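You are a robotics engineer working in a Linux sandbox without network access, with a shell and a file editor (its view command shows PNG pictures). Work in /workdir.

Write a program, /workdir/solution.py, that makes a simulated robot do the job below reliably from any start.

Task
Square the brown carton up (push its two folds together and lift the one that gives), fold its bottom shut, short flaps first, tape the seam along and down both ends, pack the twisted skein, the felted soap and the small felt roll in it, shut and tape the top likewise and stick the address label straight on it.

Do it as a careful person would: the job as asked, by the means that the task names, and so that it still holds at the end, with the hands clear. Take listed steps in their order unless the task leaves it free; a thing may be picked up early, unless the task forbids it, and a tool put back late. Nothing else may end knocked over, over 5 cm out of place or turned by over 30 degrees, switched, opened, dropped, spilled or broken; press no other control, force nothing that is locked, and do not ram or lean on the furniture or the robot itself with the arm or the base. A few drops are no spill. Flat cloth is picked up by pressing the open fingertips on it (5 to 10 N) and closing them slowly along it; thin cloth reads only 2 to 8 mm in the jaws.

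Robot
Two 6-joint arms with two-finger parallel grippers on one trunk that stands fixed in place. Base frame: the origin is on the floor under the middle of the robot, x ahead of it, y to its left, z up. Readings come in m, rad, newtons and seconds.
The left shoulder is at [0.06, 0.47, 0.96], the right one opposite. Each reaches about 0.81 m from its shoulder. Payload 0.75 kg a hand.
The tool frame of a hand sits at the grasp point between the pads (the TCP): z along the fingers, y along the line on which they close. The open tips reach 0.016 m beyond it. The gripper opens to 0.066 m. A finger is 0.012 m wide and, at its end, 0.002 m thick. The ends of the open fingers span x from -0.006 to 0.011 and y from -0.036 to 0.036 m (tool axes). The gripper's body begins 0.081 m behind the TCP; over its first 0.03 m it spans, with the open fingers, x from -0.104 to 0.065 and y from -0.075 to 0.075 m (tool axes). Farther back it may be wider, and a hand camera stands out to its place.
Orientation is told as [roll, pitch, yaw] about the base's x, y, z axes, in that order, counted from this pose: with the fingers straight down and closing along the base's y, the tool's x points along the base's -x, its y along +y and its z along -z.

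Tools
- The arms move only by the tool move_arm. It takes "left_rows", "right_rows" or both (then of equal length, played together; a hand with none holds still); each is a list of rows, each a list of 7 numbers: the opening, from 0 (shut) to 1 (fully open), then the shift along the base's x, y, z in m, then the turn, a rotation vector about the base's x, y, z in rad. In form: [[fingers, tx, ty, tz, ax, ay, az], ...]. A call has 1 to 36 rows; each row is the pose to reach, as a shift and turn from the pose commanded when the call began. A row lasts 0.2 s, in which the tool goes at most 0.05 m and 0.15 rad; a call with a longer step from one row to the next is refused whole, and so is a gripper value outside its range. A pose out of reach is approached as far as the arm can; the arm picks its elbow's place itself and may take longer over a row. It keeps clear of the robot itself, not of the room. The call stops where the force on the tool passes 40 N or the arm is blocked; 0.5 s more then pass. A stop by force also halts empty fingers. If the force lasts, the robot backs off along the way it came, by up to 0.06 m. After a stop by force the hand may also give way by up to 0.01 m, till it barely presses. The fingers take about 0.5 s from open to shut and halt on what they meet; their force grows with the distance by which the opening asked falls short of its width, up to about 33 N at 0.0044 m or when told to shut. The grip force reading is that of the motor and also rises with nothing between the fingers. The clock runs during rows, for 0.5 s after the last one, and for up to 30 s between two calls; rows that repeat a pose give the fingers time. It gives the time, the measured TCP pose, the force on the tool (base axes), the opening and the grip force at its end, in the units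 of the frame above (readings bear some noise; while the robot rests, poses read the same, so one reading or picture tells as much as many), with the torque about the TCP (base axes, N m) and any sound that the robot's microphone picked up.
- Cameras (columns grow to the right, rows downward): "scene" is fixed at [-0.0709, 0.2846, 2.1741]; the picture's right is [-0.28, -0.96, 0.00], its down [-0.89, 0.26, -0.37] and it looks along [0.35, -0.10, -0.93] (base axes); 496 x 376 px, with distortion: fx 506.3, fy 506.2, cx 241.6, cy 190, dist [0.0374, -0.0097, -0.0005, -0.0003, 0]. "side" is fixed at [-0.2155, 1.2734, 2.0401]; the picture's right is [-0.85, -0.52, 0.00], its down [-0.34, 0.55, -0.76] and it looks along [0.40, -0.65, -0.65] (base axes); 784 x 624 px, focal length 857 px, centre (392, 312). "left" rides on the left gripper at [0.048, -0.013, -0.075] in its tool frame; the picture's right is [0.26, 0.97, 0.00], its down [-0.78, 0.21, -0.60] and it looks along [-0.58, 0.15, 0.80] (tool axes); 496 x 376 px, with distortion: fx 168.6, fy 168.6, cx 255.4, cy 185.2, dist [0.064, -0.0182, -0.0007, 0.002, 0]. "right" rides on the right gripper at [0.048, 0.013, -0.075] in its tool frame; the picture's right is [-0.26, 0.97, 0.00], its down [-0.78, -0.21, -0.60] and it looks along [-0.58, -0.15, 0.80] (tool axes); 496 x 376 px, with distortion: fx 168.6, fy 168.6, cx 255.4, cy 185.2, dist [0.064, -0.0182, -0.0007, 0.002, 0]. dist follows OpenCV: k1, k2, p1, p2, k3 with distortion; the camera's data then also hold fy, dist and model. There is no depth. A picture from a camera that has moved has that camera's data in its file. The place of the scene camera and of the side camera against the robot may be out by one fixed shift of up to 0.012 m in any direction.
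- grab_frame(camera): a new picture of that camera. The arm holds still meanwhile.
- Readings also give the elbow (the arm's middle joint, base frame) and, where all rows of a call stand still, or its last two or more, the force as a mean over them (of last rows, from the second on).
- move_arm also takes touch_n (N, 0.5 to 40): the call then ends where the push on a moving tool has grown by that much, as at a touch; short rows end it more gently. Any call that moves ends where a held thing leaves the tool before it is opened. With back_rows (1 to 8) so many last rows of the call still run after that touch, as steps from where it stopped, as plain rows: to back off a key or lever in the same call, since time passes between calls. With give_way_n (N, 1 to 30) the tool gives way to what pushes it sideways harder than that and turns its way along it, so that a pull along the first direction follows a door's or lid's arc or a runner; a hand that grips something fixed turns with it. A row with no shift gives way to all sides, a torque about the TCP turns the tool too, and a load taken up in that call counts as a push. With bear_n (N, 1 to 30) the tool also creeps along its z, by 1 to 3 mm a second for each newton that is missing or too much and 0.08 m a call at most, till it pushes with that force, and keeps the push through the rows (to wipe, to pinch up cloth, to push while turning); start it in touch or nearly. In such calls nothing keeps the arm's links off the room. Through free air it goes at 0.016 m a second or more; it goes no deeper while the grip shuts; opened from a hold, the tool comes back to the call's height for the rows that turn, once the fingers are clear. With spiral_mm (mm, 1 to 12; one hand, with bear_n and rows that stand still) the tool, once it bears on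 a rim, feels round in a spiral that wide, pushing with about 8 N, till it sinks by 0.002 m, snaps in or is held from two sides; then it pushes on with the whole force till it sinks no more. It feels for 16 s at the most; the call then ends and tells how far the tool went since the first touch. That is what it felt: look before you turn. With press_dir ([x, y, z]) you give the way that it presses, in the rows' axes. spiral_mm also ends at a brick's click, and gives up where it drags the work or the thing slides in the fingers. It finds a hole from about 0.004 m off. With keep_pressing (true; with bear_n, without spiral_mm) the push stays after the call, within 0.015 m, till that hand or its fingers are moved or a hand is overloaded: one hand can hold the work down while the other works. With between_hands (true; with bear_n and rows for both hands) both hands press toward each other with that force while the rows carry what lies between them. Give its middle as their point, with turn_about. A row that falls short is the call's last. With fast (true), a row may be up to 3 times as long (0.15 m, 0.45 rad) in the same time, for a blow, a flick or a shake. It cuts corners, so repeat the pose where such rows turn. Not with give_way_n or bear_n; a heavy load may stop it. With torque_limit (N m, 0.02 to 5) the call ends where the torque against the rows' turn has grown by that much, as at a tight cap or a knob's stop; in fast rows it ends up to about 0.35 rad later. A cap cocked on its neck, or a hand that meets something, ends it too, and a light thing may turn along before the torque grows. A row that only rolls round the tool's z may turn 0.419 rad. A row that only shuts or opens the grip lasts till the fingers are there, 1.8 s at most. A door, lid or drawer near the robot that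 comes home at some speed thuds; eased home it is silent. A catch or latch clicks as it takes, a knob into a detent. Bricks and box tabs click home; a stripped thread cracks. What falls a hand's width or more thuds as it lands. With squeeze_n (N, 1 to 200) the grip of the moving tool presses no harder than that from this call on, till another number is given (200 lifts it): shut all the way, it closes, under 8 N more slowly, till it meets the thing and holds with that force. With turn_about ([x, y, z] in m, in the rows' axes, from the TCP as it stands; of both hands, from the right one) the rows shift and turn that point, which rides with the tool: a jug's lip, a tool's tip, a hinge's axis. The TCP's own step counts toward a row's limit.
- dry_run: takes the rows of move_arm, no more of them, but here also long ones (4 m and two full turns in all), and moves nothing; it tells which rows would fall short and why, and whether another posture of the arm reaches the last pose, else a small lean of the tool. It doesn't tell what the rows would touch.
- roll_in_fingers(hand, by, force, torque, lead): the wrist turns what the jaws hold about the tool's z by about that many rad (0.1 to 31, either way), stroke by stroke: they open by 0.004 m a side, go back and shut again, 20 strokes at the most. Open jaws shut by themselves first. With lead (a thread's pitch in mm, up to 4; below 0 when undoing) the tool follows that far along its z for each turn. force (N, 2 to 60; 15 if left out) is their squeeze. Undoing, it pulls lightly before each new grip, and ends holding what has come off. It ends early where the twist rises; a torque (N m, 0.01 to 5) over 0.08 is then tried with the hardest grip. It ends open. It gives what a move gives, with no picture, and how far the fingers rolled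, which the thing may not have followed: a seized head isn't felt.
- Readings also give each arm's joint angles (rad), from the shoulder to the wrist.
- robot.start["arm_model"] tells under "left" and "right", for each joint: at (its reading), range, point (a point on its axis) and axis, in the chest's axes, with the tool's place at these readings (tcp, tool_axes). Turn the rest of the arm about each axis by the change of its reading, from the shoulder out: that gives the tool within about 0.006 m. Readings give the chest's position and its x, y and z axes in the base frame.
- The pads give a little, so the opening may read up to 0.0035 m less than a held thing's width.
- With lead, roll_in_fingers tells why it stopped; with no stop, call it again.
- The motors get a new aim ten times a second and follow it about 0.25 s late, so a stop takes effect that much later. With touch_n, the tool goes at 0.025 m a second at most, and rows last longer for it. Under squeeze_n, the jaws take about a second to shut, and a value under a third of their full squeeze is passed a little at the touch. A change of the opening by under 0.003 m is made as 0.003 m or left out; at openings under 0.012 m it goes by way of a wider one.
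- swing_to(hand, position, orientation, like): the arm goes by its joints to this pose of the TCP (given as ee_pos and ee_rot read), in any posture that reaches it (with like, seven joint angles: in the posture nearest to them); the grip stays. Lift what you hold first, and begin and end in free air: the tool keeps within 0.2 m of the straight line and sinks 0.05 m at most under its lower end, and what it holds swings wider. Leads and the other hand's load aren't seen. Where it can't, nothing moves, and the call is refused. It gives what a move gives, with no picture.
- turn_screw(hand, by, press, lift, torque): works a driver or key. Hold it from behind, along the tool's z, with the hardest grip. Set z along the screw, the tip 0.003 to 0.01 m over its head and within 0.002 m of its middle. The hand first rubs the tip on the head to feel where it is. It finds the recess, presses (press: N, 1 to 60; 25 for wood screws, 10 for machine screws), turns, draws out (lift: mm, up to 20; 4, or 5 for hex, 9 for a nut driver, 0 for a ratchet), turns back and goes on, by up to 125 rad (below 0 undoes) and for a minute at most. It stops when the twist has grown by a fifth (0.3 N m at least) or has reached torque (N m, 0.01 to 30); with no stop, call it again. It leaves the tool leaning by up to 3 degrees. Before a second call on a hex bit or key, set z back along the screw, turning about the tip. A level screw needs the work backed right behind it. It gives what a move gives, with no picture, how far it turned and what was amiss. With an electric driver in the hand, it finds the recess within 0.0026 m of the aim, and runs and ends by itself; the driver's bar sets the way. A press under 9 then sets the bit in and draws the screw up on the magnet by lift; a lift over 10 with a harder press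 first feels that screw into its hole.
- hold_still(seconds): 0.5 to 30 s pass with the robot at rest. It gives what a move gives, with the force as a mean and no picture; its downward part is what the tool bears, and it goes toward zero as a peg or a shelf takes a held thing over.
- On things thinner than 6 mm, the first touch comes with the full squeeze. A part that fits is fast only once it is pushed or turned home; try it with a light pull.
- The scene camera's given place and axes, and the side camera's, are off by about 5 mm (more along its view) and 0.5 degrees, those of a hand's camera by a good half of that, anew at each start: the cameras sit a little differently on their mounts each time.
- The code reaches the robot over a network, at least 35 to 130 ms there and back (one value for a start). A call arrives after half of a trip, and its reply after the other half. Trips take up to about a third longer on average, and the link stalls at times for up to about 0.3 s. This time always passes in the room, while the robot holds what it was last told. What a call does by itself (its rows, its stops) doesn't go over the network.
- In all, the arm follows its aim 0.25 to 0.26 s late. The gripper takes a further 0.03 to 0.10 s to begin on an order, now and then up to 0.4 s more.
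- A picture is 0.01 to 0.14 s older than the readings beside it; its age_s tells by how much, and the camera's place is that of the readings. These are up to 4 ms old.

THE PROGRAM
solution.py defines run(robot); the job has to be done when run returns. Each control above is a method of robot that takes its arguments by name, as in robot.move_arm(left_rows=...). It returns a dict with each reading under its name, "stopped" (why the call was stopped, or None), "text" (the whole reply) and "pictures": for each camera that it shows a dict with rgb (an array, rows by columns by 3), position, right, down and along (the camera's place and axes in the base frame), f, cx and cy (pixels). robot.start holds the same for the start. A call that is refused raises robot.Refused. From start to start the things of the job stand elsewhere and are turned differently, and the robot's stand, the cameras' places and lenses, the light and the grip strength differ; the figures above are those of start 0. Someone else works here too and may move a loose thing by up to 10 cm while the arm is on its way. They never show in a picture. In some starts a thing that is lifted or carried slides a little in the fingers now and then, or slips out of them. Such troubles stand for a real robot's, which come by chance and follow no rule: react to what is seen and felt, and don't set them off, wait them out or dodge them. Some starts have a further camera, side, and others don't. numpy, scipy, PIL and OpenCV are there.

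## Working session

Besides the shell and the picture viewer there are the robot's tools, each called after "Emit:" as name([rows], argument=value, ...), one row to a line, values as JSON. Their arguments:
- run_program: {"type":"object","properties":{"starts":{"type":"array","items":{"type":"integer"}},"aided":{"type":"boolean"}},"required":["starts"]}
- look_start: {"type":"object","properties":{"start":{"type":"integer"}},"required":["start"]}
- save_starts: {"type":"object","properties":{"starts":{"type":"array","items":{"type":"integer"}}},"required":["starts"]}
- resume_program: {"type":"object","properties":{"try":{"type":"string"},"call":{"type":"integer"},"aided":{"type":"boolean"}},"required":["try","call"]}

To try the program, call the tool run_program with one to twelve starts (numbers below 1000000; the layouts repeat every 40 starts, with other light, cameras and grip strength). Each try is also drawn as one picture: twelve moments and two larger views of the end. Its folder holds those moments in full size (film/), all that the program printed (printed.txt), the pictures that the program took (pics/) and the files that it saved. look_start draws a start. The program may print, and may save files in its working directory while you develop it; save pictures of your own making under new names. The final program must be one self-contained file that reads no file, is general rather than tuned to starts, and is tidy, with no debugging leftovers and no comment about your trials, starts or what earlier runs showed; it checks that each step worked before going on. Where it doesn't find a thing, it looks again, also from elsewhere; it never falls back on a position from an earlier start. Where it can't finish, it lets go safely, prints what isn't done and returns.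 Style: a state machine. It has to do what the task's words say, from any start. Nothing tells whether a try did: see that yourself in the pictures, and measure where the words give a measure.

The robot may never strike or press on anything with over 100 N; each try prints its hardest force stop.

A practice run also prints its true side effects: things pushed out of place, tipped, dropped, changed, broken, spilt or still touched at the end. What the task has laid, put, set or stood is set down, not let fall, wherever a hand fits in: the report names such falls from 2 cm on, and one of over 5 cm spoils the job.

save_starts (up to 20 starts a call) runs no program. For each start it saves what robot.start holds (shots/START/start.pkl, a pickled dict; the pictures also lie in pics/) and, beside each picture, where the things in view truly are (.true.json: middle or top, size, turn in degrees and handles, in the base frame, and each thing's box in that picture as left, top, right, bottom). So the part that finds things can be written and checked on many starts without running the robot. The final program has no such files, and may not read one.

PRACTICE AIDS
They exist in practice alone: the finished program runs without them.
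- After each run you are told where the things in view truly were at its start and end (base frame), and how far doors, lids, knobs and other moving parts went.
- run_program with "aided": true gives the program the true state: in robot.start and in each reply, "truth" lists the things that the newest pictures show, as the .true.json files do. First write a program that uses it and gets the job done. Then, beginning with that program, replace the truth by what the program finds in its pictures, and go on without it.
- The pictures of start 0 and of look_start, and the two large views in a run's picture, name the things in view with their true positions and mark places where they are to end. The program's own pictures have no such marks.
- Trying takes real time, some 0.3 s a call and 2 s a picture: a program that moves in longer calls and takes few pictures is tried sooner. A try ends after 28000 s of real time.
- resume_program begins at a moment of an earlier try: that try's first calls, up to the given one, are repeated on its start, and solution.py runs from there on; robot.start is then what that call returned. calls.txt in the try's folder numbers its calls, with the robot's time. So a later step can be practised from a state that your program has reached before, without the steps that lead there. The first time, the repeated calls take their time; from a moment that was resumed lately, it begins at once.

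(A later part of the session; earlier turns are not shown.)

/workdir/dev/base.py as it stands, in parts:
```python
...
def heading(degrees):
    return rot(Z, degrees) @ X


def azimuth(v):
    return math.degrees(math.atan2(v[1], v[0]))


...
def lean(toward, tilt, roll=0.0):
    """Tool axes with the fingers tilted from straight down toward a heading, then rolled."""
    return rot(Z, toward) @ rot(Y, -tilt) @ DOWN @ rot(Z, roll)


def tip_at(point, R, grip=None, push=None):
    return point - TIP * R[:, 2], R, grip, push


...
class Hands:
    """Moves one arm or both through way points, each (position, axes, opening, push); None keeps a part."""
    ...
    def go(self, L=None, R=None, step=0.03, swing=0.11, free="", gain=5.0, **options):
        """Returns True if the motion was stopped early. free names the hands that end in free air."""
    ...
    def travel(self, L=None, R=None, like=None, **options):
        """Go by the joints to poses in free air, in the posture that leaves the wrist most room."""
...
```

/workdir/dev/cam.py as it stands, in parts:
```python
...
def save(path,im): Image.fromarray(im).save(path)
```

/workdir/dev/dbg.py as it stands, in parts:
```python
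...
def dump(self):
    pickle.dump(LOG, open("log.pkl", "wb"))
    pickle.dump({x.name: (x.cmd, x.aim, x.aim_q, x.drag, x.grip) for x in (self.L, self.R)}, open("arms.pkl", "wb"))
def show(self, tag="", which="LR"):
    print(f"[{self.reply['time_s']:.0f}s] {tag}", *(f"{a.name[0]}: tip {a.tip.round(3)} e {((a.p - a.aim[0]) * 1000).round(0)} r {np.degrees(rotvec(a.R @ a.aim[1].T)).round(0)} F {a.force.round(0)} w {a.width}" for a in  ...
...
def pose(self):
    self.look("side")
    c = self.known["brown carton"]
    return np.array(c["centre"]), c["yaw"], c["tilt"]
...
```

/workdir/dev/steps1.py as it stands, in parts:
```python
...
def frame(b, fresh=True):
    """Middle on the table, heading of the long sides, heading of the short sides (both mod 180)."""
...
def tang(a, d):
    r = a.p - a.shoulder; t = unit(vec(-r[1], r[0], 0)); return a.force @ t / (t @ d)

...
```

```bash
cd /workdir; cat dev/dbg.py dev/gunlib.py dev/steps1.py dev/e31.py
```

```text
# ---------------------------------------------------------------- development aids
import pickle
np.set_printoptions(precision=4, suppress=True, linewidth=200)
LOG = []
_go = Hands.go
def go(self, *a, **k):
    r = _go(self, *a, **k)
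    for x in (self.L, self.R):
        if x.missed:
            print(f"  REACH {x.name} short by {x.missed:.3f} going to {x.aim[0].round(3)} q {x.aim_q.round(2)}"); x.missed = 0.0
    self.n = getattr(self, "n", 0) + 1
    extra = [l for l in self.reply["text"].split("\n") if not l.startswith(("left", "right", "chest", "time_s", "truth", "stops so far"))]
    if r and "as much as was asked" not in self.reply["stopped"]:
        print("  STOP", self.reply["stopped"][:200])
    elif extra and not r:
        print("  TEXT", " | ".join(extra)[:300])
    LOG.append(({x.name: (x.cmd, x.aim) for x in (self.L, self.R)}, {k: v for k, v in self.reply.items() if k not in ("pictures", "truth", "text")}))
    return r
Hands.go = go
def dump(self):
    pickle.dump(LOG, open("log.pkl", "wb"))
    pickle.dump({x.name: (x.cmd, x.aim, x.aim_q, x.drag, x.grip) for x in (self.L, self.R)}, open("arms.pkl", "wb"))
def show(self, tag="", which="LR"):
    print(f"[{self.reply['time_s']:.0f}s] {tag}", *(f"{a.name[0]}: tip {a.tip.round(3)} e {((a.p - a.aim[0]) * 1000).round(0)} r {np.degrees(rotvec(a.R @ a.aim[1].T)).round(0)} F {a.force.round(0)} w {a.width}" for a in (self.L, self.R) if a.name[0].upper() in which))
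def look(self, cam):
    r = self.robot.grab_frame(camera=cam)
    self.truth = {t["name"]: t for t in r.get("truth", [])}
    self.known = {**getattr(self, "known", {}), **self.truth}
    LOG.append(("truth", cam, self.truth))
    return r["pictures"][cam]
def tr(self, cam="side", gun=False):
    self.look(cam)
    T = self.truth
    c = T.get("brown carton")
    print("   T", c and (c["centre"], c["yaw"], c["tilt"]), " ".join("".join(w[0] for w in n.split()[2:]) + f"={t['now']:.0f}" for n, t in sorted(T.items()) if "now" in t and "carton" in n),
          [v for k, v in T.get("teal tape gun", {}).items() if k in ("centre", "yaw", "tilt", "handles")] if gun else "")
Hands.dump, Hands.show, Hands.look, Hands.tr = dump, show, look, tr
def pose(self):
    self.look("side")
    c = self.known["brown carton"]
    return np.array(c["centre"]), c["yaw"], c["tilt"]
def wall(self):
    T = self.truth
    return T["brown carton left wall"]["now"] if "brown carton left wall" in T else 180 - T["brown carton back wall"]["now"]
Hands.pose, Hands.wall = pose, wall
def gun(self, cam="side"):
    self.look(cam)
    t = self.truth.get("teal tape gun")
    if t:
        a = self.R
        print("   G", t["centre"], t["yaw"], t["tilt"], t["foot_top_z"], t["handles"], "| in hand", (a.R.T @ (np.array(t["centre"]) - a.p) * 1000).round(0), (a.R.T @ (np.array(t["handles"][0]) - a.p) * 1000).round(0), [k for k in self.truth if "tape" in k])
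    return t
Hands.gun = gun
def reach_note(self):
    print("   q", self.L.q.round(2), self.R.q.round(2))
Hands.joints = reach_note
ROLLER = vec(0.1415, -0.0505, 0)
HANDLE = vec(-0.093, -0.018, 0)
def align(a, b):
    c = np.cross(unit(a), unit(b))
    return turn(c / max(norm(c), 1e-9) * math.atan2(norm(c), unit(a) @ unit(b)))
class Held:
    def __init__(self, b, g, yaw):
        self.b = b; G = rot(Z, yaw)
        self.R = b.R.R.T @ G; self.p = b.R.R.T @ (g + G @ ROLLER - b.R.p)
    def now(self):
        a = self.b.R
        return a.p + a.R @ self.p, a.R @ self.R
    def fix(self, apply=True, tag=""):
        self.b.look("side"); t = self.b.truth.get("teal tape gun")
        if not t:
            self.b.look("left"); t = self.b.truth.get("teal tape gun")
        a = self.b.R; r, G = self.now()
        c, h = np.array(t["centre"]), np.array(t["handles"][0])
        G2 = align(G @ HANDLE, h - c) @ G; r2 = c + G2 @ ROLLER
        box = ""
        if "brown carton" in self.b.truth:
            cc, ya, _ = frame(self.b, False); s = heading(ya); fl = [round(v["now"]) for k, v in sorted(self.b.truth.items()) if k.endswith(("back bottom flap", "front bottom flap"))]
            box = f"s,n,z {(1000 * vec((r2 - cc) @ s, (r2 - cc) @ heading(ya + 90), r2[2] - 0.9145)).round(0)} psi {wrap(math.degrees(math.atan2(G2[2, 0], G2[:, 0] @ s)) + 180) - 180:.0f} box {cc[:2].round(3)} {ya} {fl}"
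        print(f"   {tag} {box} off {(G.T @ (r2 - r) * 1000).round(0)} F {a.force.round(0)}")
        if apply:
            self.R, self.p = a.R.T @ G2, a.R.T @ (r2 - a.p)
    def at(self, point, s, psi):
        u = math.cos(math.radians(psi)) * s + math.sin(math.radians(psi)) * Z; w = np.cross(Z, s)
        R = np.column_stack([u, np.cross(w, u), w]) @ self.R.T
        return point - R @ self.p, R
def take_gun(b, du=-0.05, tilt=35, dz=0.0, roll=180):
    t = b.gun() or b.gun("scene") or b.gun("right") or dict(centre=[0.481, -0.309, 0.769], yaw=-6); g = np.array(t["centre"]); yaw = t["yaw"]
    u, v = heading(yaw), heading(yaw + 90)
    p = g + du * u - 0.018 * v + dz * Z; R = lean(yaw, tilt, roll)
    b.travel(R=(p + 0.12 * Z, R, 1)); b.joints()
    b.go(R=(p + 0.04 * Z, R, 1), free="R")
    b.go(R=(p, R), step=0.015)
    b.go(R=[(None, None, 0)] * 4)
    h = Held(b, g, yaw)
    b.go(R=(p + 0.12 * Z, R, None, 3.5 * Z), step=0.02); h.fix(tag="lifted")
    return h
def nominal(b, tilt=35, du=-0.05, roll=180):
    h = Held(b, vec(0, 0, 0), 0); Rg = lean(0, tilt, roll)
    h.R, h.p = Rg.T, Rg.T @ (ROLLER - vec(du, -0.018, 0))
    return h
def tape(b):
    return {k: v for k, v in b.truth.items() if "tape" in k and "gun" not in k}
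def put_gun(b, h, g, yaw):
    G = rot(Z, yaw); R = G @ h.R.T; p = g + G @ ROLLER - R @ h.p
    b.travel(R=(p + 0.15 * Z, R, 0, 3.5 * Z)); b.joints(); h.fix(True, "over home")
    R = G @ h.R.T; p = g + G @ ROLLER - R @ h.p
    R = lean(yaw, 35, 180); p = g + G @ vec(-0.05, -0.018, 0) + (p - g - G @ vec(-0.05, -0.018, 0)) * vec(1, 1, 0)
    b.go(R=(p + 0.07 * Z, R), free="R"); b.go(R=(p + 0.004 * Z, R, None, 0 * Z), step=0.008); b.show("gun down", "R"); b.gun()
    b.go(R=[(None, None, 1)] * 3); b.go(R=(p + 0.12 * Z, R), free="R"); b.gun()
TABLE = 0.74
def square(b, c, yaw, end=140):
    e = heading(yaw); n = np.cross(Z, e); c = vec(c[0], c[1], 0.74)
    RL = lean(yaw, 13); RR = lean(yaw + 180, 18)
    pl = c - 0.121 * e; pr = c + 0.261 * e
    b.go(L=tip_at(pl + 0.10 * Z, RL, 0.6), R=tip_at(pr + 0.10 * Z, RR, 0), free="LR")
    b.go(L=tip_at(pl + 0.02 * Z, RL), R=tip_at(pr + 0.02 * Z, RR), step=0.02, free="LR")
    b.go(L=tip_at(pl + 0.001 * Z, RL), R=tip_at(pr, RR), step=0.004)
    zl, zr = b.L.tip[2] - 0.74, b.R.tip[2] - 0.74 + 0.0045
    b.go(L=tip_at(pl + zl * Z, RL), R=tip_at(pr + zr * Z, RR), step=0.005)
    b.go(L=tip_at(pl + 0.013 * e + zl * Z, RL, None, 2 * e), R=tip_at(pr - 0.013 * e + zr * Z, RR, None, -2 * e), step=0.005)
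    pl, pr = b.L.tip.copy(), b.R.tip.copy()
    def slide(th):
        return np.interp(th, [30, 90], [0, 0.08]) * e
    def arc(th):
        t = math.radians(th)
        return pr + slide(th) + 0.14 * (math.cos(t) - 1) * e + (0.14 * math.sin(t) - np.interp(th, [30, 90], [0, 0.025])) * Z
    def force(th):
        return np.interp(th, [0, 10, 30, 60, 90], [17, 15, 10, 7, 6])
    def at(ts):
        b.go(L=[tip_at(pl + slide(t) + np.interp(t, [30, 90], [0, 0.008]) * Z, lean(yaw, np.interp(t, [30, 85], [13, 52])), None, force(t) * e) for t in ts],
             R=[tip_at(arc(t), lean(yaw + 180, np.interp(t, [40, 90], [18, 0])), None, -force(t) * e) for t in ts], step=0.01)
    at([0, 2, 4, 6, 8, 10]); at([14, 18, 22, 26, 30]); at([40, 50, 60, 70, 80, 90]); b.show(90); b.tr()
    top = b.R.tip.copy(); RR = b.R.aim[1]
    b.go(R=tip_at(top - 0.004 * Z, RR, None, -5 * e - 10 * Z), step=0.005)
    b.go(L=[tip_at(b.L.tip + 0.03 * Z - 0.06 * e, b.L.aim[1], None, 0 * e), tip_at(pl + 0.18 * Z - 0.1 * e, RL)], free="L")
    def over(th, push):
        t = math.radians(th)
        return tip_at(top + 0.125 * math.cos(t) * e + 0.125 * (math.sin(t) - 1) * Z - 0.004 * Z, lean(yaw + 160, np.interp(th, [100, 140], [0, 25])) @ rot(Z, -20), None, push)
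    b.go(R=[over(t, np.interp(t, [90, 120], [1, 0.3]) * (-4 * e - 10 * Z)) for t in range(95, end + 1, 5)], step=0.01); b.show(end, "R"); b.tr()
    b.go(R=[over(t, 0 * e) for t in range(end, 69, -10)], step=0.02); b.show(end, "R"); b.tr()
    b.go(R=(b.R.aim[0] + 0.03 * e + 0.08 * Z,), free="R")

def roll(b, c0, c1, yaw, half, phi0, phi1, lift, force=5.0, peek=False):
    """c0, c1: grip centre before and after; the axis runs along heading(yaw) from the left hand to the right."""
    e = heading(yaw)
    def hands(c, phi, gap, f):
        beta = np.clip(50 * math.cos(math.radians(phi)), -35, 35); Q = rot(e, phi); out = {}
        for key, s in (("L", 1), ("R", -1)):
            R = Q @ lean(yaw + 90 - 90 * s, 90 - beta)
            out[key] = tip_at(c - s * (half + gap) * e, R, 1.0, s * f * e)
        return out
    def go(poses, **k):
        return b.go(L=[p["L"] for p in poses], R=[p["R"] for p in poses], **k)
    b.travel(**hands(c0 + 0.10 * Z, phi0, 0.04, 0)); b.joints()
    go([hands(c0, phi0, 0.03, 0)], free="LR"); b.show("beside")
    go([hands(c0, phi0, 0.005, 0), hands(c0, phi0, 0.0, force)], step=0.01); b.show("squeezed"); b.tr()
    way = []
    for k in np.linspace(0, 1, 13):
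        way.append(hands(c0 + (c1 - c0) * k + lift(k) * Z, phi0 + (phi1 - phi0) * k, 0, force))
    for part in (way[:4], way[4:9], way[9:]):
        go(part, step=0.02); b.show("rolling"); b.tr(); b.joints()
    go([hands(c1, phi1, 0, force)], step=0.008); b.show("down"); b.tr()
    go([hands(c1, phi1, 0.0, 0), hands(c1, phi1, 0.04, 0)], step=0.01, free="LR"); b.tr()
    go([hands(c1 + 0.12 * Z, phi1, 0.06, 0)], free="LR")

def stand_up(b, c, yaw, goal, goal_yaw):
    """c: middle of the wall that lies on the table."""
    e = heading(yaw); n = np.cross(Z, e); mid = vec(c[0], c[1], TABLE + 0.0735)
    R = lean(yaw + 90, 45); p = mid + 0.107 * e - 0.095 * n
    b.travel(R=(p - 0.05 * R[:, 2] + 0.03 * Z - 0.02 * n, R, 1)); b.joints()
    b.go(R=(p - 0.04 * R[:, 2], R), free="R")
    b.go(R=(p, R), step=0.015); b.show("at flap", "R")
    b.go(R=[(None, None, 0)] * 4); b.show("pinched", "R"); b.tr()
    way = []
    for k in np.linspace(0, 1, 13)[1:]:
        Q = rot(Z, (goal_yaw - yaw) * k) @ rot(e, -90 * k)
        z = np.interp(k, [0, 0.25, 0.6, 1], [0.0735, 0.17, 0.19, 0.16])
        m = mid + (goal - mid) * k; m[2] = TABLE + z
        way.append((m + Q @ (p - mid), Q @ R))
    for part in (way[:4], way[4:8], way[8:]):
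        b.go(R=part, free="R"); b.show("turning", "R"); b.tr(); b.joints()
    b.go(R=(way[-1][0] - 0.039 * Z, None, None, -2 * Z), step=0.01); b.show("down", "R"); b.tr()
    b.go(R=[(None, None, 1, 0 * Z)] * 3); b.tr()
    b.go(R=(b.R.aim[0] - 0.07 * b.R.aim[1][:, 2],), free="R")

def frame(b, fresh=True):
    """Middle on the table, heading of the long sides, heading of the short sides (both mod 180)."""
    for cam in ("side", "scene") if fresh else ():
        b.look(cam); T = b.truth
        if "brown carton" in T:
            break
    T = b.known
    c, e = np.array(T["brown carton"]["centre"]), heading(T["brown carton"]["yaw"])
    n = np.cross(Z, e); n *= np.sign(n @ (np.array(T["brown carton inside"]["top"]) - c))
    th = math.radians(next((t["now"] if "back" not in k else 180 - t["now"] for k, t in b.truth.items() if k.endswith("wall")), 90))
    d = math.cos(th) * e + math.sin(th) * n
    c = c + 0.07 * d + 0.002 * n; c[2] = TABLE
    return c, azimuth(e), azimuth(d)

def fold(b, c, d, normal, half, rim, r=0.05, tilt=58, grip=0.5, stops=(20, 45, 70, 90), keep=False):
    """d: from the middle to the left hand's crease; normal: that flap's outward normal."""
    def at(th, s):
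        t = math.radians(th); off = 0.006
        n = s * normal
        return tip_at(c + s * half * d + rim * Z - (r * math.sin(t) - off * math.cos(t)) * n + (r * math.cos(t) + off * math.sin(t)) * Z, lean(azimuth(-n), tilt), grip)
    def go(ts, **k):
        return b.go(L=[at(t, 1) for t in ts], R=[at(t, -1) for t in ts], **k)
    def out(s, gap, up):
        p, R, g, _ = at(0, s)
        return p + gap * s * normal + up * Z, R, g
    b.travel(L=out(1, 0.05, 0.06), R=out(-1, 0.05, 0.06)); b.joints()
    b.go(L=out(1, 0.03, 0), R=out(-1, 0.03, 0), free="LR")
    last = 0
    for end in stops:
        go(list(range(last, end, 10)) + [end], step=0.012); last = end; b.show(f"{end} {tang(b.L, normal):.1f} {tang(b.R, normal):.1f}"); b.tr()
    if not keep:
        go(range(end, -1, -15), step=0.02)
        b.go(L=out(1, 0.04, 0.05), R=out(-1, 0.04, 0.05), free="LR"); b.tr()

def tang(a, d):
    r = a.p - a.shoulder; t = unit(vec(-r[1], r[0], 0)); return a.force @ t / (t @ d)

def yaw_by(b, c, across, rim, angle, goal):
    """Pinch the long flap on the side of across and turn the carton about its middle."""
    R = lean(azimuth(across) + 90, 0); p = c + 0.072 * across + (rim + 0.055) * Z
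    R = min((R, R @ rot(Z, 180)), key=lambda R: sum(b.R.cost(min(b.R.postures(c + Q @ (p - c), Q @ R)[0], key=b.R.cost)) for Q in (np.eye(3), rot(Z, angle))))
    b.travel(R=(p + 0.07 * Z, R, 1)); b.joints(); b.go(R=(p, R), step=0.015); b.go(R=[(None, None, 0)] * 4); b.show("pinch", "R")
    b.go(R=[(c + (goal - c) * k + rot(Z, angle * k) @ (p - c) + np.interp(k, [0, 0.2, 0.8, 1], [0.01, 0.02, 0.02, 0]) * Z, rot(Z, angle * k) @ R) for k in np.linspace(0, 1, 11)], step=0.02); b.joints(); b.tr()
    b.go(R=[(None, None, 1)] * 3); b.go(R=(b.R.aim[0] + 0.07 * Z,), free="R")

def crease(b, key, w, n, side, depth=0.024):
    """w: middle of the crease; n: inward; side: level and along the crease, away from the robot."""
    R = lean(azimuth(side), 10)
    def at(x, z, grip=1):
        return tip_at(w + 0.028 * side + (x - 0.036) * n + z * Z, R, grip)
    b.travel(**{key: at(-0.045, 0.11)})
    b.go(**{key: at(-0.035, 0.048)}, free=key)
    for way in ([at(0.0, 0.048), at(0.02, 0.044)], [at(0.038, 0.03), at(0.042, 0.0)], [at(0.042, -depth)]):
        b.go(**{key: way}, step=0.012); b.show("fold", key); b.tr()
    b.go(**{key: [at(0.036, -depth, g) for g in (0.8, 0.6, 0.4, 0.2, 0, 0, 0)]}); b.show("crease", key); b.tr()

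def pinch(b, key, p, side, down=4):
    R = lean(azimuth(side), 0); arm = getattr(b, key)
    R = min((R, R @ rot(Z, 180)), key=lambda R: arm.cost(min(arm.postures(p, R)[0], key=arm.cost)))
    b.travel(**{key: (p + 0.07 * Z, R, 1)}); b.go(**{key: (p, R)}, step=0.015); b.go(**{key: [(None, None, 0)] * 4}); b.go(**{key: (None, None, None, -down * Z)})

def let_go(b, keys, up=0.07):
    b.go(**{k: [(None, None, 1, 0 * Z)] * 3 for k in keys}); b.go(**{k: (getattr(b, k).aim[0] + up * Z,) for k in keys}, free=keys)

def recrease(b, key, w, n, side, depth=0.026):
    R = lean(azimuth(side), 10)
    def at(x, z, grip=1):
        return tip_at(w + 0.028 * side + (x - 0.036) * n + z * Z, R, grip)
    b.travel(**{key: at(0.042, 0.10)})
    b.go(**{key: at(0.042, 0.04)}, free=key)
    b.go(**{key: at(0.042, -depth)}, step=0.012); b.show("fold", key); b.tr()
    for _ in range(3):
        if not b.go(**{key: [at(0.036, -depth, 0)] * 5}):
            break
    b.show("crease", key); b.tr()

def push_long(b, key, w, n, stops, r=0.055, tilt=55, grip=0.5):
    R = lean(azimuth(n), tilt)
    def at(th):
        t = math.radians(th); off = 0.005
        return tip_at(w + (r * math.sin(t) - off * math.cos(t)) * n + (r * math.cos(t) + off * math.sin(t)) * Z, R, grip)
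    b.travel(**{key: (at(0)[0] - 0.05 * n + 0.05 * Z, R, grip)}); b.joints()
    b.go(**{key: (at(0)[0] - 0.03 * n, R)}, free=key)
    last = 0
    for end in stops:
        b.go(**{key: [at(t) for t in list(range(last, end, 10)) + [end]]}, step=0.012); last = end; b.show(f"{end} {tang(getattr(b, key), n):.1f}", key); b.tr()

def vee(b, key, w, n, stops, r=0.045, tilt=45, press=12, start=0):
    """Push a long flap in with the upper finger; the lower one ends at the wall."""
    arm = getattr(b, key)
    R = min((lean(azimuth(n), tilt, s) for s in (90, -90)), key=lambda R: arm.cost(min(arm.postures(w, R)[0], key=arm.cost)))
    up = R[:, 1] * np.sign(R[2, 1])
    def at(th, f=0, r=r):
        t = math.radians(th); off = 0.004
        return tip_at(w + (r * math.sin(t) - off * math.cos(t)) * n + (r * math.cos(t) + off * math.sin(t)) * Z - 0.034 * up, R, 1, -f * Z)
    def arc(th):
        return at(th, np.interp(th, [45, 90], [0, press]), np.interp(th, [45, 90], [0.056, r]))
    b.travel(**{key: (arc(start)[0] - 0.05 * n + 0.05 * Z, R, 1)}); b.joints()
    b.go(**{key: (arc(start)[0] - 0.03 * n, R)}, free=key)
    last = start
    for end in stops:
        b.go(**{key: [arc(t) for t in list(range(last, end, 10)) + [end]]}, step=0.012); last = end; b.show(f"{end} {tang(arm, n):.1f}", key); b.tr()

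def straddle(b, c, ya):
    s = heading(ya); n = heading(ya + 90); w = c - 0.07 * n + 0.171 * Z + 0.065 * s
    R = lean(ya + 180, 35)
    def at(th):
        t = math.radians(th); r = np.interp(th, [0, 90], [0.055, 0.048]); g = np.interp(th, [30, 90], [1, 0.6])
        return tip_at(w + (r * math.sin(t) - 0.002 * math.cos(t) + 0.033 * g) * n + (r * math.cos(t) + 0.003 * math.sin(t)) * Z, R, g, np.interp(th, [0, 20, 60, 90], [0, 1, 1, 1]) * 6 * math.cos(t) * n - np.interp(th, [0, 60, 90], [0, 6, 16]) * Z)
    b.go(L=[(b.L.aim[0], None, 1, 0 * Z)] * 3)
    b.go(L=at(0), free="L"); b.show("0", "L"); b.tr()
    for ts in ((10, 20, 30, 45), (55, 65, 75, 85, 90)):
        b.go(L=[at(t) for t in ts], step=0.01); b.show(ts[-1], "L"); b.tr()

def steady(b, key, w, n, r=0.04, press=12):
    arm = getattr(b, key)
    R = min((lean(azimuth(n), 45, s) for s in (90, -90)), key=lambda R: arm.cost(min(arm.postures(w, R)[0], key=arm.cost)))
    up = R[:, 1] * np.sign(R[2, 1]); p = w + r * n + 0.002 * Z - 0.034 * up
    b.travel(**{key: tip_at(p + 0.04 * Z - 0.02 * n, R, 1)})
    b.go(**{key: tip_at(p + 0.015 * Z, R)}, free=key)
    b.go(**{key: tip_at(p, R, 1, -press * Z)}, step=0.006)

def flip(b, c, ya, force=12.0, sense=-1, beta0=40):
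    """Squeeze the long walls and turn end over end; ya heads to the near end."""
    e = heading(ya + 90); yaw = ya + 90
    def hands(z, phi, gap, f):
        beta = np.clip(60 * math.cos(math.radians(phi)), -beta0, beta0); Q = rot(e, sense * phi); out = {}
        for key, s in (("L", 1), ("R", -1)):
            R = Q @ lean(yaw + 90 - 90 * s, 90 - beta, 90 + 90 * s * sense)
            out[key] = tip_at(c + z * Z - s * (0.072 + gap) * e, R, 1.0, s * f * e)
        return out
    def go(poses, **k):
        return b.go(L=[p["L"] for p in poses], R=[p["R"] for p in poses], **k)
    z0 = 0.10
    b.travel(**hands(z0 + 0.10, 0, 0.05, 0), like={'R': vec(0.8, 0, 2, -0.4, -0.4, -2.5)}); b.joints()
    go([hands(z0, 0, 0.03, 0)], free="LR"); b.show("beside")
    go([hands(z0, 0, 0.005, 0), hands(z0, 0, 0.0, force)], step=0.01); b.show(f"squeezed {tang(b.L, e):.1f} {tang(b.R, e):.1f}"); b.tr()
    go([hands(z0 + 0.07, 0, 0.0, force)], step=0.015); b.show("lifted"); b.tr()
    for a in (0, 60, 120):
        go([hands(z0 + 0.07, phi, 0, force) for phi in range(a + 15, a + 61, 15)], step=0.02); b.show(f"{a + 60} {tang(b.L, e):.1f} {tang(b.R, e):.1f}"); b.tr(); b.joints()
    go([hands(0.175 - z0, 180, 0, force)], step=0.012); b.show("down"); b.tr()
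    go([hands(0.175 - z0, 180, 0.0, 0), hands(0.175 - z0, 180, 0.04, 0)], step=0.01, free="LR"); b.tr()
    go([hands(0.2, 180, 0.07, 0)], free="LR")
def run(robot):
    b = Hands(robot); b.L.grip = 1; b.R.grip = 0; b.R.push = 3.5 * Z
    c, ya, yb = frame(b)
    s = heading(ya); n = heading(ya + 90); top = c + 0.1745 * Z
    h = nominal(b, 52); h.fix()
    b.go(L=(b.L.p + 0.05 * Z,), step=0.01, free="L"); b.go(L=(b.L.p + 0.03 * Z - 0.06 * n,), free="L")
    b.travel(R=h.at(top + 0.13 * s + 0.15 * n + 0.0 * Z, s, -110)); b.joints()
    put_gun(b, h, vec(0.481, -0.309, 0.769), -6)
    c, ya, yb = frame(b); print(c, ya)
    flip(b, c, ya)
    b.dump()
```

```bash
cd /workdir; cat runs/052_start2/printed.txt | tail -60; tail -50 runs/052_start2/calls.txt; ls runs/052_start2 runs/052_start2/pics | head -60
```

```text
    s,n,z [157.   4.  43.] psi -122 box [0.383 0.009] 156.0 [91, 90] off [ -3.  -5. -12.] F [  0. -14. -11.]
   q [ 0.45  0.53  1.41  0.81  1.32 -0.22] [ 1.54 -0.09  1.68 -0.59  1.14  0.42]
   q [ 0.45  0.53  1.41  0.81  1.32 -0.22] [ 0.64  0.01  2.4  -1.72  0.56 -0.94]
   over home s,n,z [-375.  231.   13.] psi -181 box [0.379 0.013] 156.0 [91, 90] off [ 6. 22.  9.] F [-0.  1. -1.]
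[276s] gun down r: tip [ 0.433 -0.339  0.76 ] e [ 0. -2. -0.] r [ 0. -0. -1.] F [-5. -3.  3.] w 0.0218
   G [0.476, -0.309, 0.77] -1.0 1 [0.738, 0.802] [[0.382, -0.324, 0.771]] | in hand [ 38. -35.  30.] [-37.  -9. -23.] ['teal tape gun']
   G [0.476, -0.31, 0.769] -1.0 0 [0.74, 0.798] [[0.382, -0.325, 0.769]] | in hand [-30. -32. 126.] [-105.   -8.   73.] ['teal tape gun']
[0.3787 0.0126 0.74  ] 156.0
   q [ 0.42  0.52  1.45  0.9   1.32 -1.87] [ 0.82  0.    2.22 -1.86 -0.26 -1.48]
[284s] beside l: tip [0.421 0.105 0.842] e [ 0. -1.  2.] r [ 0. -0. -0.] F [ 2. -1.  3.] w 0.066 r: tip [ 0.338 -0.08   0.841] e [1. 0. 1.] r [ 0. -0.  0.] F [-3. -4.  3.] w 0.066
[286s] squeezed -13.9 22.0 l: tip [0.414 0.087 0.838] e [ 6.  8. -2.] r [0. 0. 2.] F [-1. 19.  2.] w 0.066 r: tip [ 0.352 -0.058  0.836] e [ 2. -5. -4.] r [-0.  2. -2.] F [ -9. -21.   4.] w 0.066
   T ([0.414, 0.085, 0.861], 158.0, 90) bbf=91 btf=0 bw=93 fbf=90 ftf=0 lbf=94 lw=87 rbf=104 rtf=0 rw=87 
[288s] lifted l: tip [0.413 0.087 0.902] e [ 5.  9. -7.] r [1. 1. 1.] F [ 6. 12. -4.] w 0.066 r: tip [ 0.353 -0.056  0.907] e [ 4. -2. -3.] r [ 0.  2. -2.] F [ -4. -12.  -2.] w 0.066
   T ([0.415, 0.084, 0.861], 158.0, 89) bbf=91 btf=0 bw=93 fbf=90 ftf=0 lbf=94 lw=87 rbf=104 rtf=0 rw=87 
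[291s] 60 -17.3 29.0 l: tip [0.422 0.079 0.935] e [13.  1. 25.] r [-5. -4.  2.] F [18.  4. 17.] w 0.0648 r: tip [ 0.368 -0.053  0.942] e [18. -0. 31.] r [ 4. -4. -2.] F [ -1. -12.  23.] w 0.0636
   T ([0.415, 0.087, 0.861], 154.0, 90) bbf=91 btf=-1 bw=93 fbf=90 ftf=2 lbf=94 lw=87 rbf=104 rtf=0 rw=87 
   q [ 0.45  1.    0.86  1.22  1.85 -0.96] [ 0.59  0.41  2.02 -1.23 -1.05 -1.43]
[295s] 120 -17.8 4.7 l: tip [0.418 0.086 0.908] e [ 9.  8. -2.] r [ 0. -2.  1.] F [15.  9. -4.] w 0.0657 r: tip [ 0.342 -0.046  0.915] e [-8.  7.  4.] r [-0. -1.  1.] F [ -7. -12.  -2.] w 0.0657
   T ([0.392, 0.096, 0.861], 145.0, 90) bbf=91 btf=0 bw=93 fbf=90 ftf=-0 lbf=93 lw=87 rbf=104 rtf=0 rw=87 
   q [ 0.47  0.5   1.96  1.83  1.03 -0.46] [ 1.17  0.34  2.25  0.61 -0.86 -1.43]
[298s] 180 -12.8 -24.0 l: tip [0.414 0.084 0.909] e [ 4.  6. -1.] r [ -4. -11.  -1.] F [ 2. 16.  1.] w 0.0656 r: tip [ 0.334 -0.044  0.907] e [-17.  10.  -3.] r [ -7. -14.   4.] F [-10.  -9.  -4.] w 0.066
   T ([0.376, 0.099, 0.875], 145.0, 94) bbf=91 btf=1 bw=93 fbf=90 ftf=-0 lbf=93 rbf=104 rtf=0 rw=87 
   q [0.52 0.5  1.59 1.01 1.06 1.03] [ 1.    0.19  2.1   0.48 -0.04 -0.83]
  STOP stopped in row 7 (right hand): the force on the tool passed its limit at 40 N (the readings are from after the stop); the commanded pose is now the measured one
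[300s] down l: tip [0.426 0.1   0.839] e [0. 0. 0.] r [0. 0. 0.] F [-2.  0. -3.] w 0.066 r: tip [ 0.342 -0.027  0.902] e [0. 0. 0.] r [0. 0. 0.] F [-0. -1.  1.] w 0.066
   T ([0.38, 0.116, 0.861], 144.0, 90) bbf=91 btf=-1 bw=93 fbf=90 ftf=0 lbf=93 rbf=104 rtf=0 rw=87 
  STOP stopped in row 8 (right hand): the force on the tool passed its limit at 40 N (the readings are from after the stop); the commanded pose is now the measured one
   T ([0.384, 0.123, 0.861], 145.0, 90) bbf=91 btf=-3 bw=93 fbf=90 ftf=2 lbf=93 rbf=104 rtf=0 rw=87 
204 245.4 s grab_frame
205 246.8 s move_arm
206 246.9 s grab_frame
207 247.0 s grab_frame
208 248.4 s move_arm
209 248.5 s grab_frame
210 250.3 s move_arm
211 250.4 s grab_frame
212 251.9 s move_arm
213 252.0 s grab_frame
214 253.4 s move_arm
215 253.4 s grab_frame
216 255.1 s move_arm
217 255.1 s grab_frame
218 256.1 s move_arm
219 256.2 s grab_frame
220 257.2 s move_arm
221 257.3 s grab_frame
222 258.9 s move_arm
223 259.0 s grab_frame
224 259.1 s grab_frame
225 260.7 s move_arm
226 261.9 s move_arm
227 265.7 s move_arm
228 271.9 s move_arm
229 272.0 s grab_frame
230 273.5 s move_arm
231 275.9 s move_arm
232 275.9 s grab_frame
233 277.6 s move_arm
234 278.9 s move_arm
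235 279.0 s grab_frame
236 279.1 s grab_frame
237 282.8 s move_arm
238 284.1 s move_arm
239 286.4 s move_arm
240 286.4 s grab_frame
241 288.1 s move_arm
242 288.2 s grab_frame
243 291.2 s move_arm
244 291.3 s grab_frame
245 295.1 s move_arm
246 295.4 s grab_frame
247 298.2 s move_arm
248 298.3 s grab_frame
249 300.3 s move_arm
250 300.4 s grab_frame
251 302.4 s move_arm
252 302.5 s grab_frame
253 303.9 s move_arm
runs/052_start2:
arms.pkl
calls.txt
film
film.png
log.pkl
pics
printed.txt
solution.py

runs/052_start2/pics:
270_side.json
270_side.png
271_side.json
271_side.png
276_side.json
276_side.png
280_side.json
280_side.png
283_side.json
283_side.png
284_side.json
284_side.png
288_side.json
288_side.png
291_side.json
291_side.png
293_side.json
293_side.png
295_side.json
295_side.png
297_side.json
297_side.png
299_side.json
299_side.png
301_side.json
301_side.png
```

View /workdir/runs/052_start2/pics/288_side.png

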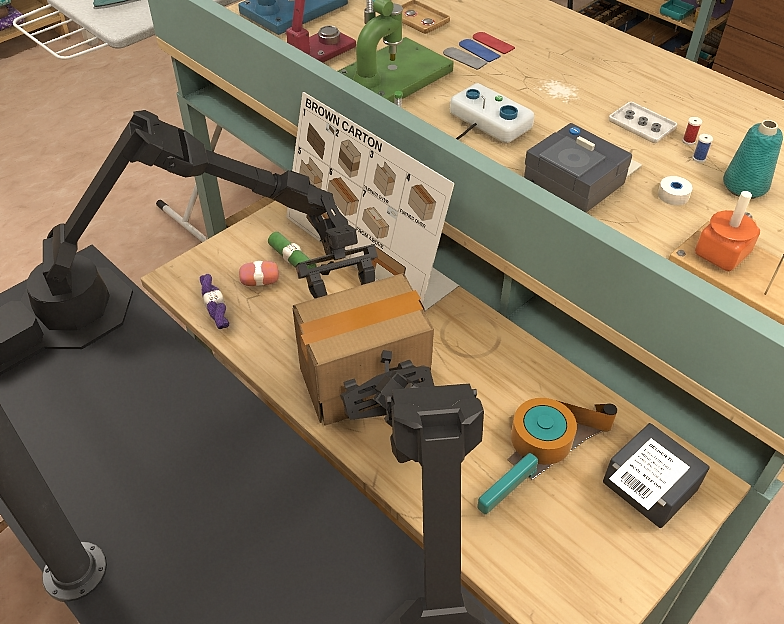

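```bash
cd /workdir; cat dev/e27.py dev/e29.py dev/e30.py; cat shots/2/pics/000_side.true.json | head -c 3500
```

```text
def run(robot):
    b = Hands(robot); b.L.grip = 0; b.R.grip = 0.5
    b.go(R=(b.R.p + 0.07 * Z - 0.09 * Y,), free="R")
    c, ya, yb = frame(b); print(c, ya, yb); b.tr()
    p, R = b.L.aim; goal = vec(0.37, 0.02, TABLE); angle = 155 - ya
    b.go(L=[(c + (goal - c) * k + rot(Z, angle * k) @ (p - c) + np.interp(k, [0, 0.2, 0.8, 1], [0.01, 0.02, 0.02, 0]) * Z, rot(Z, angle * k) @ R) for k in np.linspace(0, 1, 6)], step=0.02); b.joints()
    b.go(L=(None, None, None, -4 * Z))
    c, ya, yb = frame(b); print(c, ya, yb); b.tr()
    n = heading(ya - 90)
    vee(b, "R", c - 0.07 * n + 0.171 * Z - 0.02 * heading(ya), n, (90,), start=40)
    c, ya, yb = frame(b); print(c, ya, yb)
    straddle(b, c, ya)
    b.go(R=(b.R.aim[0] + 0.08 * Z - 0.06 * n, None, None, 0 * Z), free="R"); b.show("alone", "L"); b.tr()
    h = take_gun(b)
    b.look("right")
    b.dump()
def run(robot):
    b = Hands(robot); b.L.grip = 0.6; b.R.grip = 0
    c, ya, yb = frame(b)
    s = heading(ya); n = heading(ya + 90); top = c + 0.1745 * Z
    h = nominal(b, 52); h.fix()
    edge = top - 0.107 * s
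    b.R.push = 3.5 * Z
    b.R.cmd = b.R.command(b.R.p, b.R.R, b.R.q, b.R.drag)
    b.go(R=(*h.at(edge - 0.012 * s - 0.05 * Z, s, -93), None, 3.5 * Z + 7 * s), step=0.005); h.fix(False, f"pressed {tang(b.R, s):.1f}")
    b.go(R=h.at(edge - 0.012 * s - 0.03 * Z, s, -95), step=0.005); h.fix(True, f"-30 {tang(b.R, s):.1f}")
    b.go(R=h.at(edge - 0.012 * s - 0.01 * Z, s, -100), step=0.005); h.fix(False, f"-10 {tang(b.R, s):.1f}")
    b.go(R=h.at(edge - 0.012 * s + 0.004 * Z, s, -108), step=0.005); h.fix(False, f"a {tang(b.R, s):.1f}")
    b.go(R=(*h.at(edge - 0.008 * s + 0.016 * Z, s, -114), None, 3.5 * Z + 4 * s), step=0.005); h.fix(False, "b")
    b.go(R=(*h.at(edge + 0.012 * s + 0.014 * Z, s, -116), None, 1 * Z), step=0.005); h.fix(False, "c")
    if (h.now()[0] - edge) @ s < 0.002:
        return
    b.go(R=(*h.at(edge + 0.04 * s + 0.012 * Z, s, -116), None, -4 * Z), step=0.008); h.fix(True, "d")
    b.go(R=h.at(top + 0.012 * Z - 0.03 * s, s, -110), step=0.01); h.fix(True, "mid")
    b.go(L=(b.L.p + 0.045 * Z,), step=0.008, free="L"); h.fix(False, "left off")
    b.go(L=(b.L.p - 0.08 * n, None, 1), free="L")
    c, ya, yb = frame(b); s = heading(ya); n = heading(ya + 90); top = c + 0.1745 * Z
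    steady(b, "L", top - 0.07 * n - 0.02 * s, n); h.fix(False, "steady")
    for x, psi in ((0.0, -110), (0.03, -115), (0.06, -125), (0.08, -135), (0.10, -150)):
        c, ya, yb = frame(b, False); s = heading(ya); n = heading(ya + 90); top = c + 0.1745 * Z
        b.go(R=h.at(top + 0.012 * Z + x * s, s, psi), step=0.01); h.fix(True, f"{x}")
    edge = top + 0.107 * s
    b.go(R=(*h.at(edge + 0.015 * s + 0.008 * Z, s, -155), None, 1 * Z), step=0.005); h.fix(True, "e")
    b.go(R=(*h.at(edge + 0.012 * s - 0.005 * Z, s, -160), None, 3.5 * Z - 6 * s), step=0.005); h.fix(True, f"f {tang(b.R, s):.1f}")
    for z in (-0.025, -0.045):
        b.go(R=h.at(edge + 0.012 * s + z * Z, s, -160), step=0.006); h.fix(False, f"{z} {tang(b.R, s):.1f}")
    b.joints(); b.look("scene")
    b.dump()
def run(robot):
    b = Hands(robot); b.L.grip = 1; b.R.grip = 0
    c, ya, yb = frame(b)
    s = heading(ya); n = heading(ya + 90); top = c + 0.1745 * Z
    h = nominal(b, 52); h.fix()
    edge = top + 0.107 * s
    b.R.push = 3.5 * Z - 5 * s
    b.R.cmd = b.R.command(b.R.p, b.R.R, b.R.q, b.R.drag)
    at = edge + 0.013 * s - 0.06 * Z
    b.go(R=h.at(at - 0.015 * Z, s, -157), step=0.006); h.fix(False, f"lower {tang(b.R, s):.1f}")
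    for psi in (-150, -143, -136, -128):
        b.go(R=h.at(at + (0.004 if psi > -140 else 0) * s, s, psi), step=0.006); h.fix(False, f"{psi} {tang(b.R, s):.1f}")
    for d in (0.01, 0.03):
        b.go(R=(*h.at(at + d * s, s, -128), None, 3.5 * Z), step=0.01); h.fix(False, f"away {d} {tang(b.R, s):.1f}")
    b.go(R=h.at(at + 0.04 * s + 0.12 * Z, s, -120), free="R"); h.fix(False, "up")
    b.go(R=h.at(at + 0.02 * s + 0.14 * Z + 0.2 * n, s, -100), free="R")
    b.go(L=(b.L.p + 0.06 * Z, None, None, 0 * Z), step=0.01, free="L"); b.tr()
    b.travel(L=(top + 0.16 * s + 0.05 * Z, lean(ya + 180, 30), 1)); b.look("left"); b.look("scene")
    b.travel(L=(top - 0.19 * s + 0.06 * Z - 0.04 * n, lean(ya + 160, 45, 180), 1)); b.look("left"); b.joints(); b.tr()
    b.dump()
{"time_s": 0.0, "things": [{"name": "brown carton", "centre": [0.379, 0.138, 0.742], "size": [0.21, 0.101, 0.004], "yaw": -82.0, "tilt": 0, "foot_top_z": [0.74, 0.743]}, {"name": "twisted skein", "centre": [0.294, 0.369, 0.758], "size": [0.15, 0.038, 0.037], "yaw": -112.0, "tilt": 0, "foot_top_z": [0.74, 0.777], "box": [200, 274, 229, 329]}, {"name": "brown carton inside", "top": [0.335, 0.132, 0.813], "size": [0.198, 0.128], "yaw": -82.0}, {"name": "felted soap", "centre": [0.41, 0.369, 0.756], "size": [0.082, 0.054, 0.032], "yaw": 144.0, "tilt": 0, "foot_top_z": [0.74, 0.772], "box": [239, 261, 279, 286]}, {"name": "small felt roll", "centre": [0.496, 0.365, 0.759], "size": [0.13, 0.037, 0.038], "yaw": -94.0, "tilt": 0, "foot_top_z": [0.74, 0.778], "box": [268, 232, 297, 264]}, {"name": "address label", "centre": [0.541, -0.487, 0.815], "size": [0.076, 0.114, 0.0], "yaw": -92.0, "tilt": 0, "foot_top_z": [0.814, 0.816], "box": [609, 439, 690, 510]}, {"name": "brown carton back bottom flap", "centre": [0.312, -0.013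, 0.751], "handles": [[0.29, -0.05, 0.751]], "moves": "turns", "axis": [0.14, -0.99, 0.0], "pivot": [0.348, -0.008, 0.751], "now": 0.0, "shut_open": [90.0, 0.0], "box": [293, 368, 357, 434]}, {"name": "brown carton back wall", "centre": [0.398, -0.001, 0.751], "moves": "turns", "axis": [-0.99, -0.14, 0.0], "pivot": [0.412, -0.105, 0.749], "now": 178.0, "shut_open": [90.0, 0.0], "box": [317, 342, 439, 392]}, {"name": "leaflet", "centre": [0.634, 0.27, 0.887], "size": [0.42, 0.121, 0.295], "yaw": -90.0, "tilt": 0, "foot_top_z": [0.74, 1.035], "box": [286, 92, 459, 315]}, {"name": "brown carton left wall", "centre": [0.374, 0.172, 0.748], "moves": "turns", "axis": [-0.99, -0.14, 0.0], "pivot": [0.384, 0.103, 0.749], "now": 2.0, "shut_open": [90.0, 0.0], "box": [265, 306, 345, 366]}, {"name": "brown carton left top flap", "centre": [0.456, 0.184, 0.748], "handles": [[0.483, 0.187, 0.748]], "moves": "turns", "axis": [-0.14, 0.99, -0.03], "pivot": [0.42, 0.179, 0.748], "now": 0.0, "shut_open": [90.0, 0.0], "box": [299, 289, 339, 330]}, {"name": "brown carton front bottom flap", "centre": [0.293, 0.126, 0.742], "handles": [[0.262, 0.156, 0.742]], "moves": "turns", "axis": [-0.14, 0.99, 0.0], "pivot": [0.329, 0.131, 0.742], "now": 0.0, "shut_open": [90.0, 0.0], "box": [240, 357, 321, 412]}, {"name": "brown carton left bottom flap", "centre": [0.292, 0.161, 0.748], "handles": [[0.268, 0.135, 0.749]], "moves": "turns", "axis": [0.14, -0.99, 0.03], "pivot": [0.328, 0.166, 0.748], "now": 0.0, "shut_open": [90.0, 0.0], "box": [241, 334, 317, 389]}, {"name": "brown carton back top flap", "centre": [0.483, 0.011, 0.751], "handles": [[0.51, 0.014, 0.751]], "moves": "turns", "axis": [-0.14, 0.99, 0.0], "pivot": [0.448, 0.006, 0.751], "now": 0.0, "shut_open": [90.0, 0.0], "box": [373, 315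, 459, 386]}, {"name": "brown carton front top flap", "centre": [0.464, 0.149, 0.742], "handles": [[0.491, 0.153, 0.742]], "moves": "turns", "axis": [0.14, -0.99, 0.0], "pivot": [0.429, 0.144, 0.742], "now": 0.0, "shut_open": [90.0, 0.0]}, {"name": "teal tape gun", "centre": [0.481, -0.309, 0.769], "size": [0.307, 0.125, 0.058], "yaw": -6.0, "tilt": 0, "foot_top_z": [0.74, 0.798], "handles": [[0.386, -0.316, 0.769]], "box": [473, 397, 623, 508]}]}
```

```bash
cd /workdir; cat dev/mont.py; python3 - <<'E'
from PIL import Image
ims=[Image.open(f'runs/052_start2/pics/{n}_side.png').crop((260,200,500,460)).resize((600,650),Image.LANCZOS) for n in (288,291,293)]
o=Image.new('RGB',(1800,650))
for i,m in enumerate(ims): o.paste(m,(600*i,0))
o.save('tmp/a.png')
E
```

```text
import sys
from PIL import Image, ImageDraw
def mont(out, files, cols=2, scale=1.0, rot=False, crop=None):
    ims=[]
    for f in files:
        im=Image.open(f).convert('RGB')
        if crop: im=im.crop(crop)
        if rot: im=im.rotate(180)
        im=im.resize((int(im.width*scale),int(im.height*scale)),Image.LANCZOS)
        ImageDraw.Draw(im).text((3,3),f.split('/')[-1],fill=(255,0,0))
        ims.append(im)
    w=max(i.width for i in ims); h=max(i.height for i in ims)
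    W=Image.new('RGB',(w*cols,h*((len(ims)+cols-1)//cols)))
    for i,im in enumerate(ims): W.paste(im,((i%cols)*w,(i//cols)*h))
    W.save(out)
if __name__=='__main__':
    import argparse
    a=argparse.ArgumentParser(); a.add_argument('files',nargs='+'); a.add_argument('-o',default='/workdir/tmp/a.png'); a.add_argument('-c',type=int,default=2); a.add_argument('-s',type=float,default=1.0); a.add_argument('-r',action='store_true'); a.add_argument('-k',default=None)
    n=a.parse_args(); mont(n.o,n.files,n.c,n.s,n.r,tuple(map(int,n.k.split(','))) if n.k else None)
```

View /workdir/tmp/a.png

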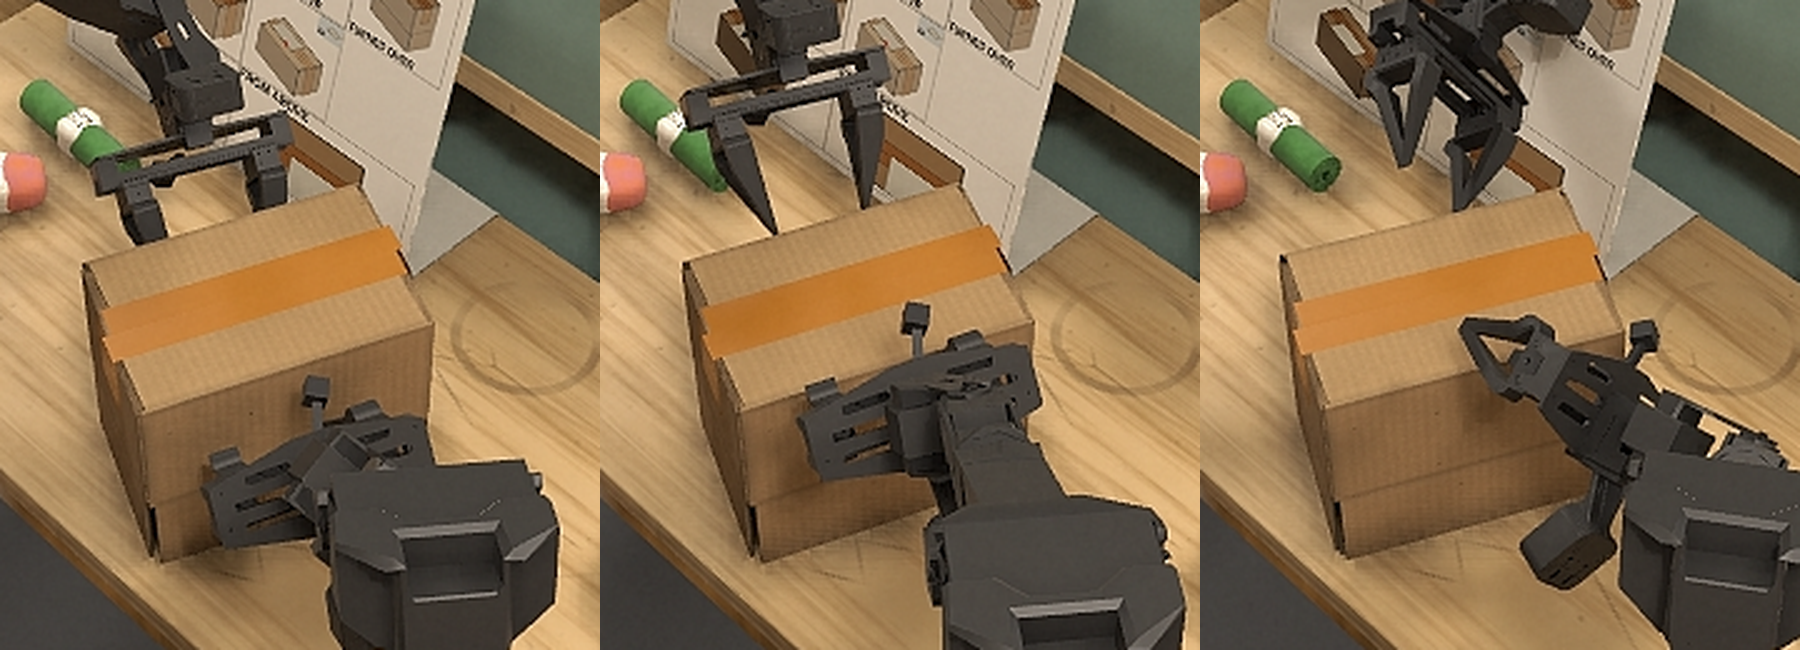

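```bash
cd /workdir/dev; cat > e32.py <<'E'
def run(robot):
    b = Hands(robot); b.L.grip = 1; b.R.grip = 1
    def trial(tag, beta, roll, grip, force, z0=0.12, a=0, along=0.0, top=False):
        c, ya, yb = frame(b); e = heading(ya + 90); s = heading(ya)
        def hands(z, gap, f):
            out = {}
            for key, k in (("L", 1), ("R", -1)):
                R = lean(azimuth(k * e * math.cos(math.radians(a)) - s * math.sin(math.radians(a))), 90 - beta, roll * (k if top else 1))
                p = c + z * Z - k * (0.0735 + gap) * e + along * s
                if a:
                    p = p + 0.033 * grip * R[:, 1] * np.sign(R[:, 1] @ s)
                if top:
                    p = p + 0.033 * grip * R[:, 1] * np.sign(R[2, 1])
                out[key] = tip_at(p, R, grip, k * f * e)
            return out
        b.travel(**hands(z0 + 0.02, 0.05, 0))
        b.go(**hands(z0, 0.02, 0), free="LR")
        b.go(**hands(z0, 0.003, 0), step=0.01); b.go(**hands(z0, 0, force), step=0.01)
        b.go(**hands(z0 + 0.035, 0, force), step=0.01); z1 = b.pose()[0][2]
        b.show(f"{tag}: {tang(b.L, e):.1f} {tang(b.R, e):.1f} z {z1}")
        b.go(**{k: [(None,)] * 5 for k in "LR"}); print("    later", b.pose())
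        b.go(**hands(z0, 0, force), step=0.01); b.go(**hands(z0, 0, 0)); b.go(**hands(z0, 0.05, 0), free="LR")
    trial("flat", 5, 0, 1, 12, 0.125)
    trial("lean30", 30, 0, 1, 12)
    trial("lean30 shut", 30, 0, 0, 12)
    trial("lean30 20N", 30, 0, 1, 22)
    trial("corner V", 30, 0, 1, 12, a=20, along=0.055)
    trial("top V", 35, 90, 1, 12, z0=0.13, top=True)
    b.dump()
E
cat base.py dbg.py gunlib.py steps1.py e32.py > ../solution.py
```

```text
(no output)
```

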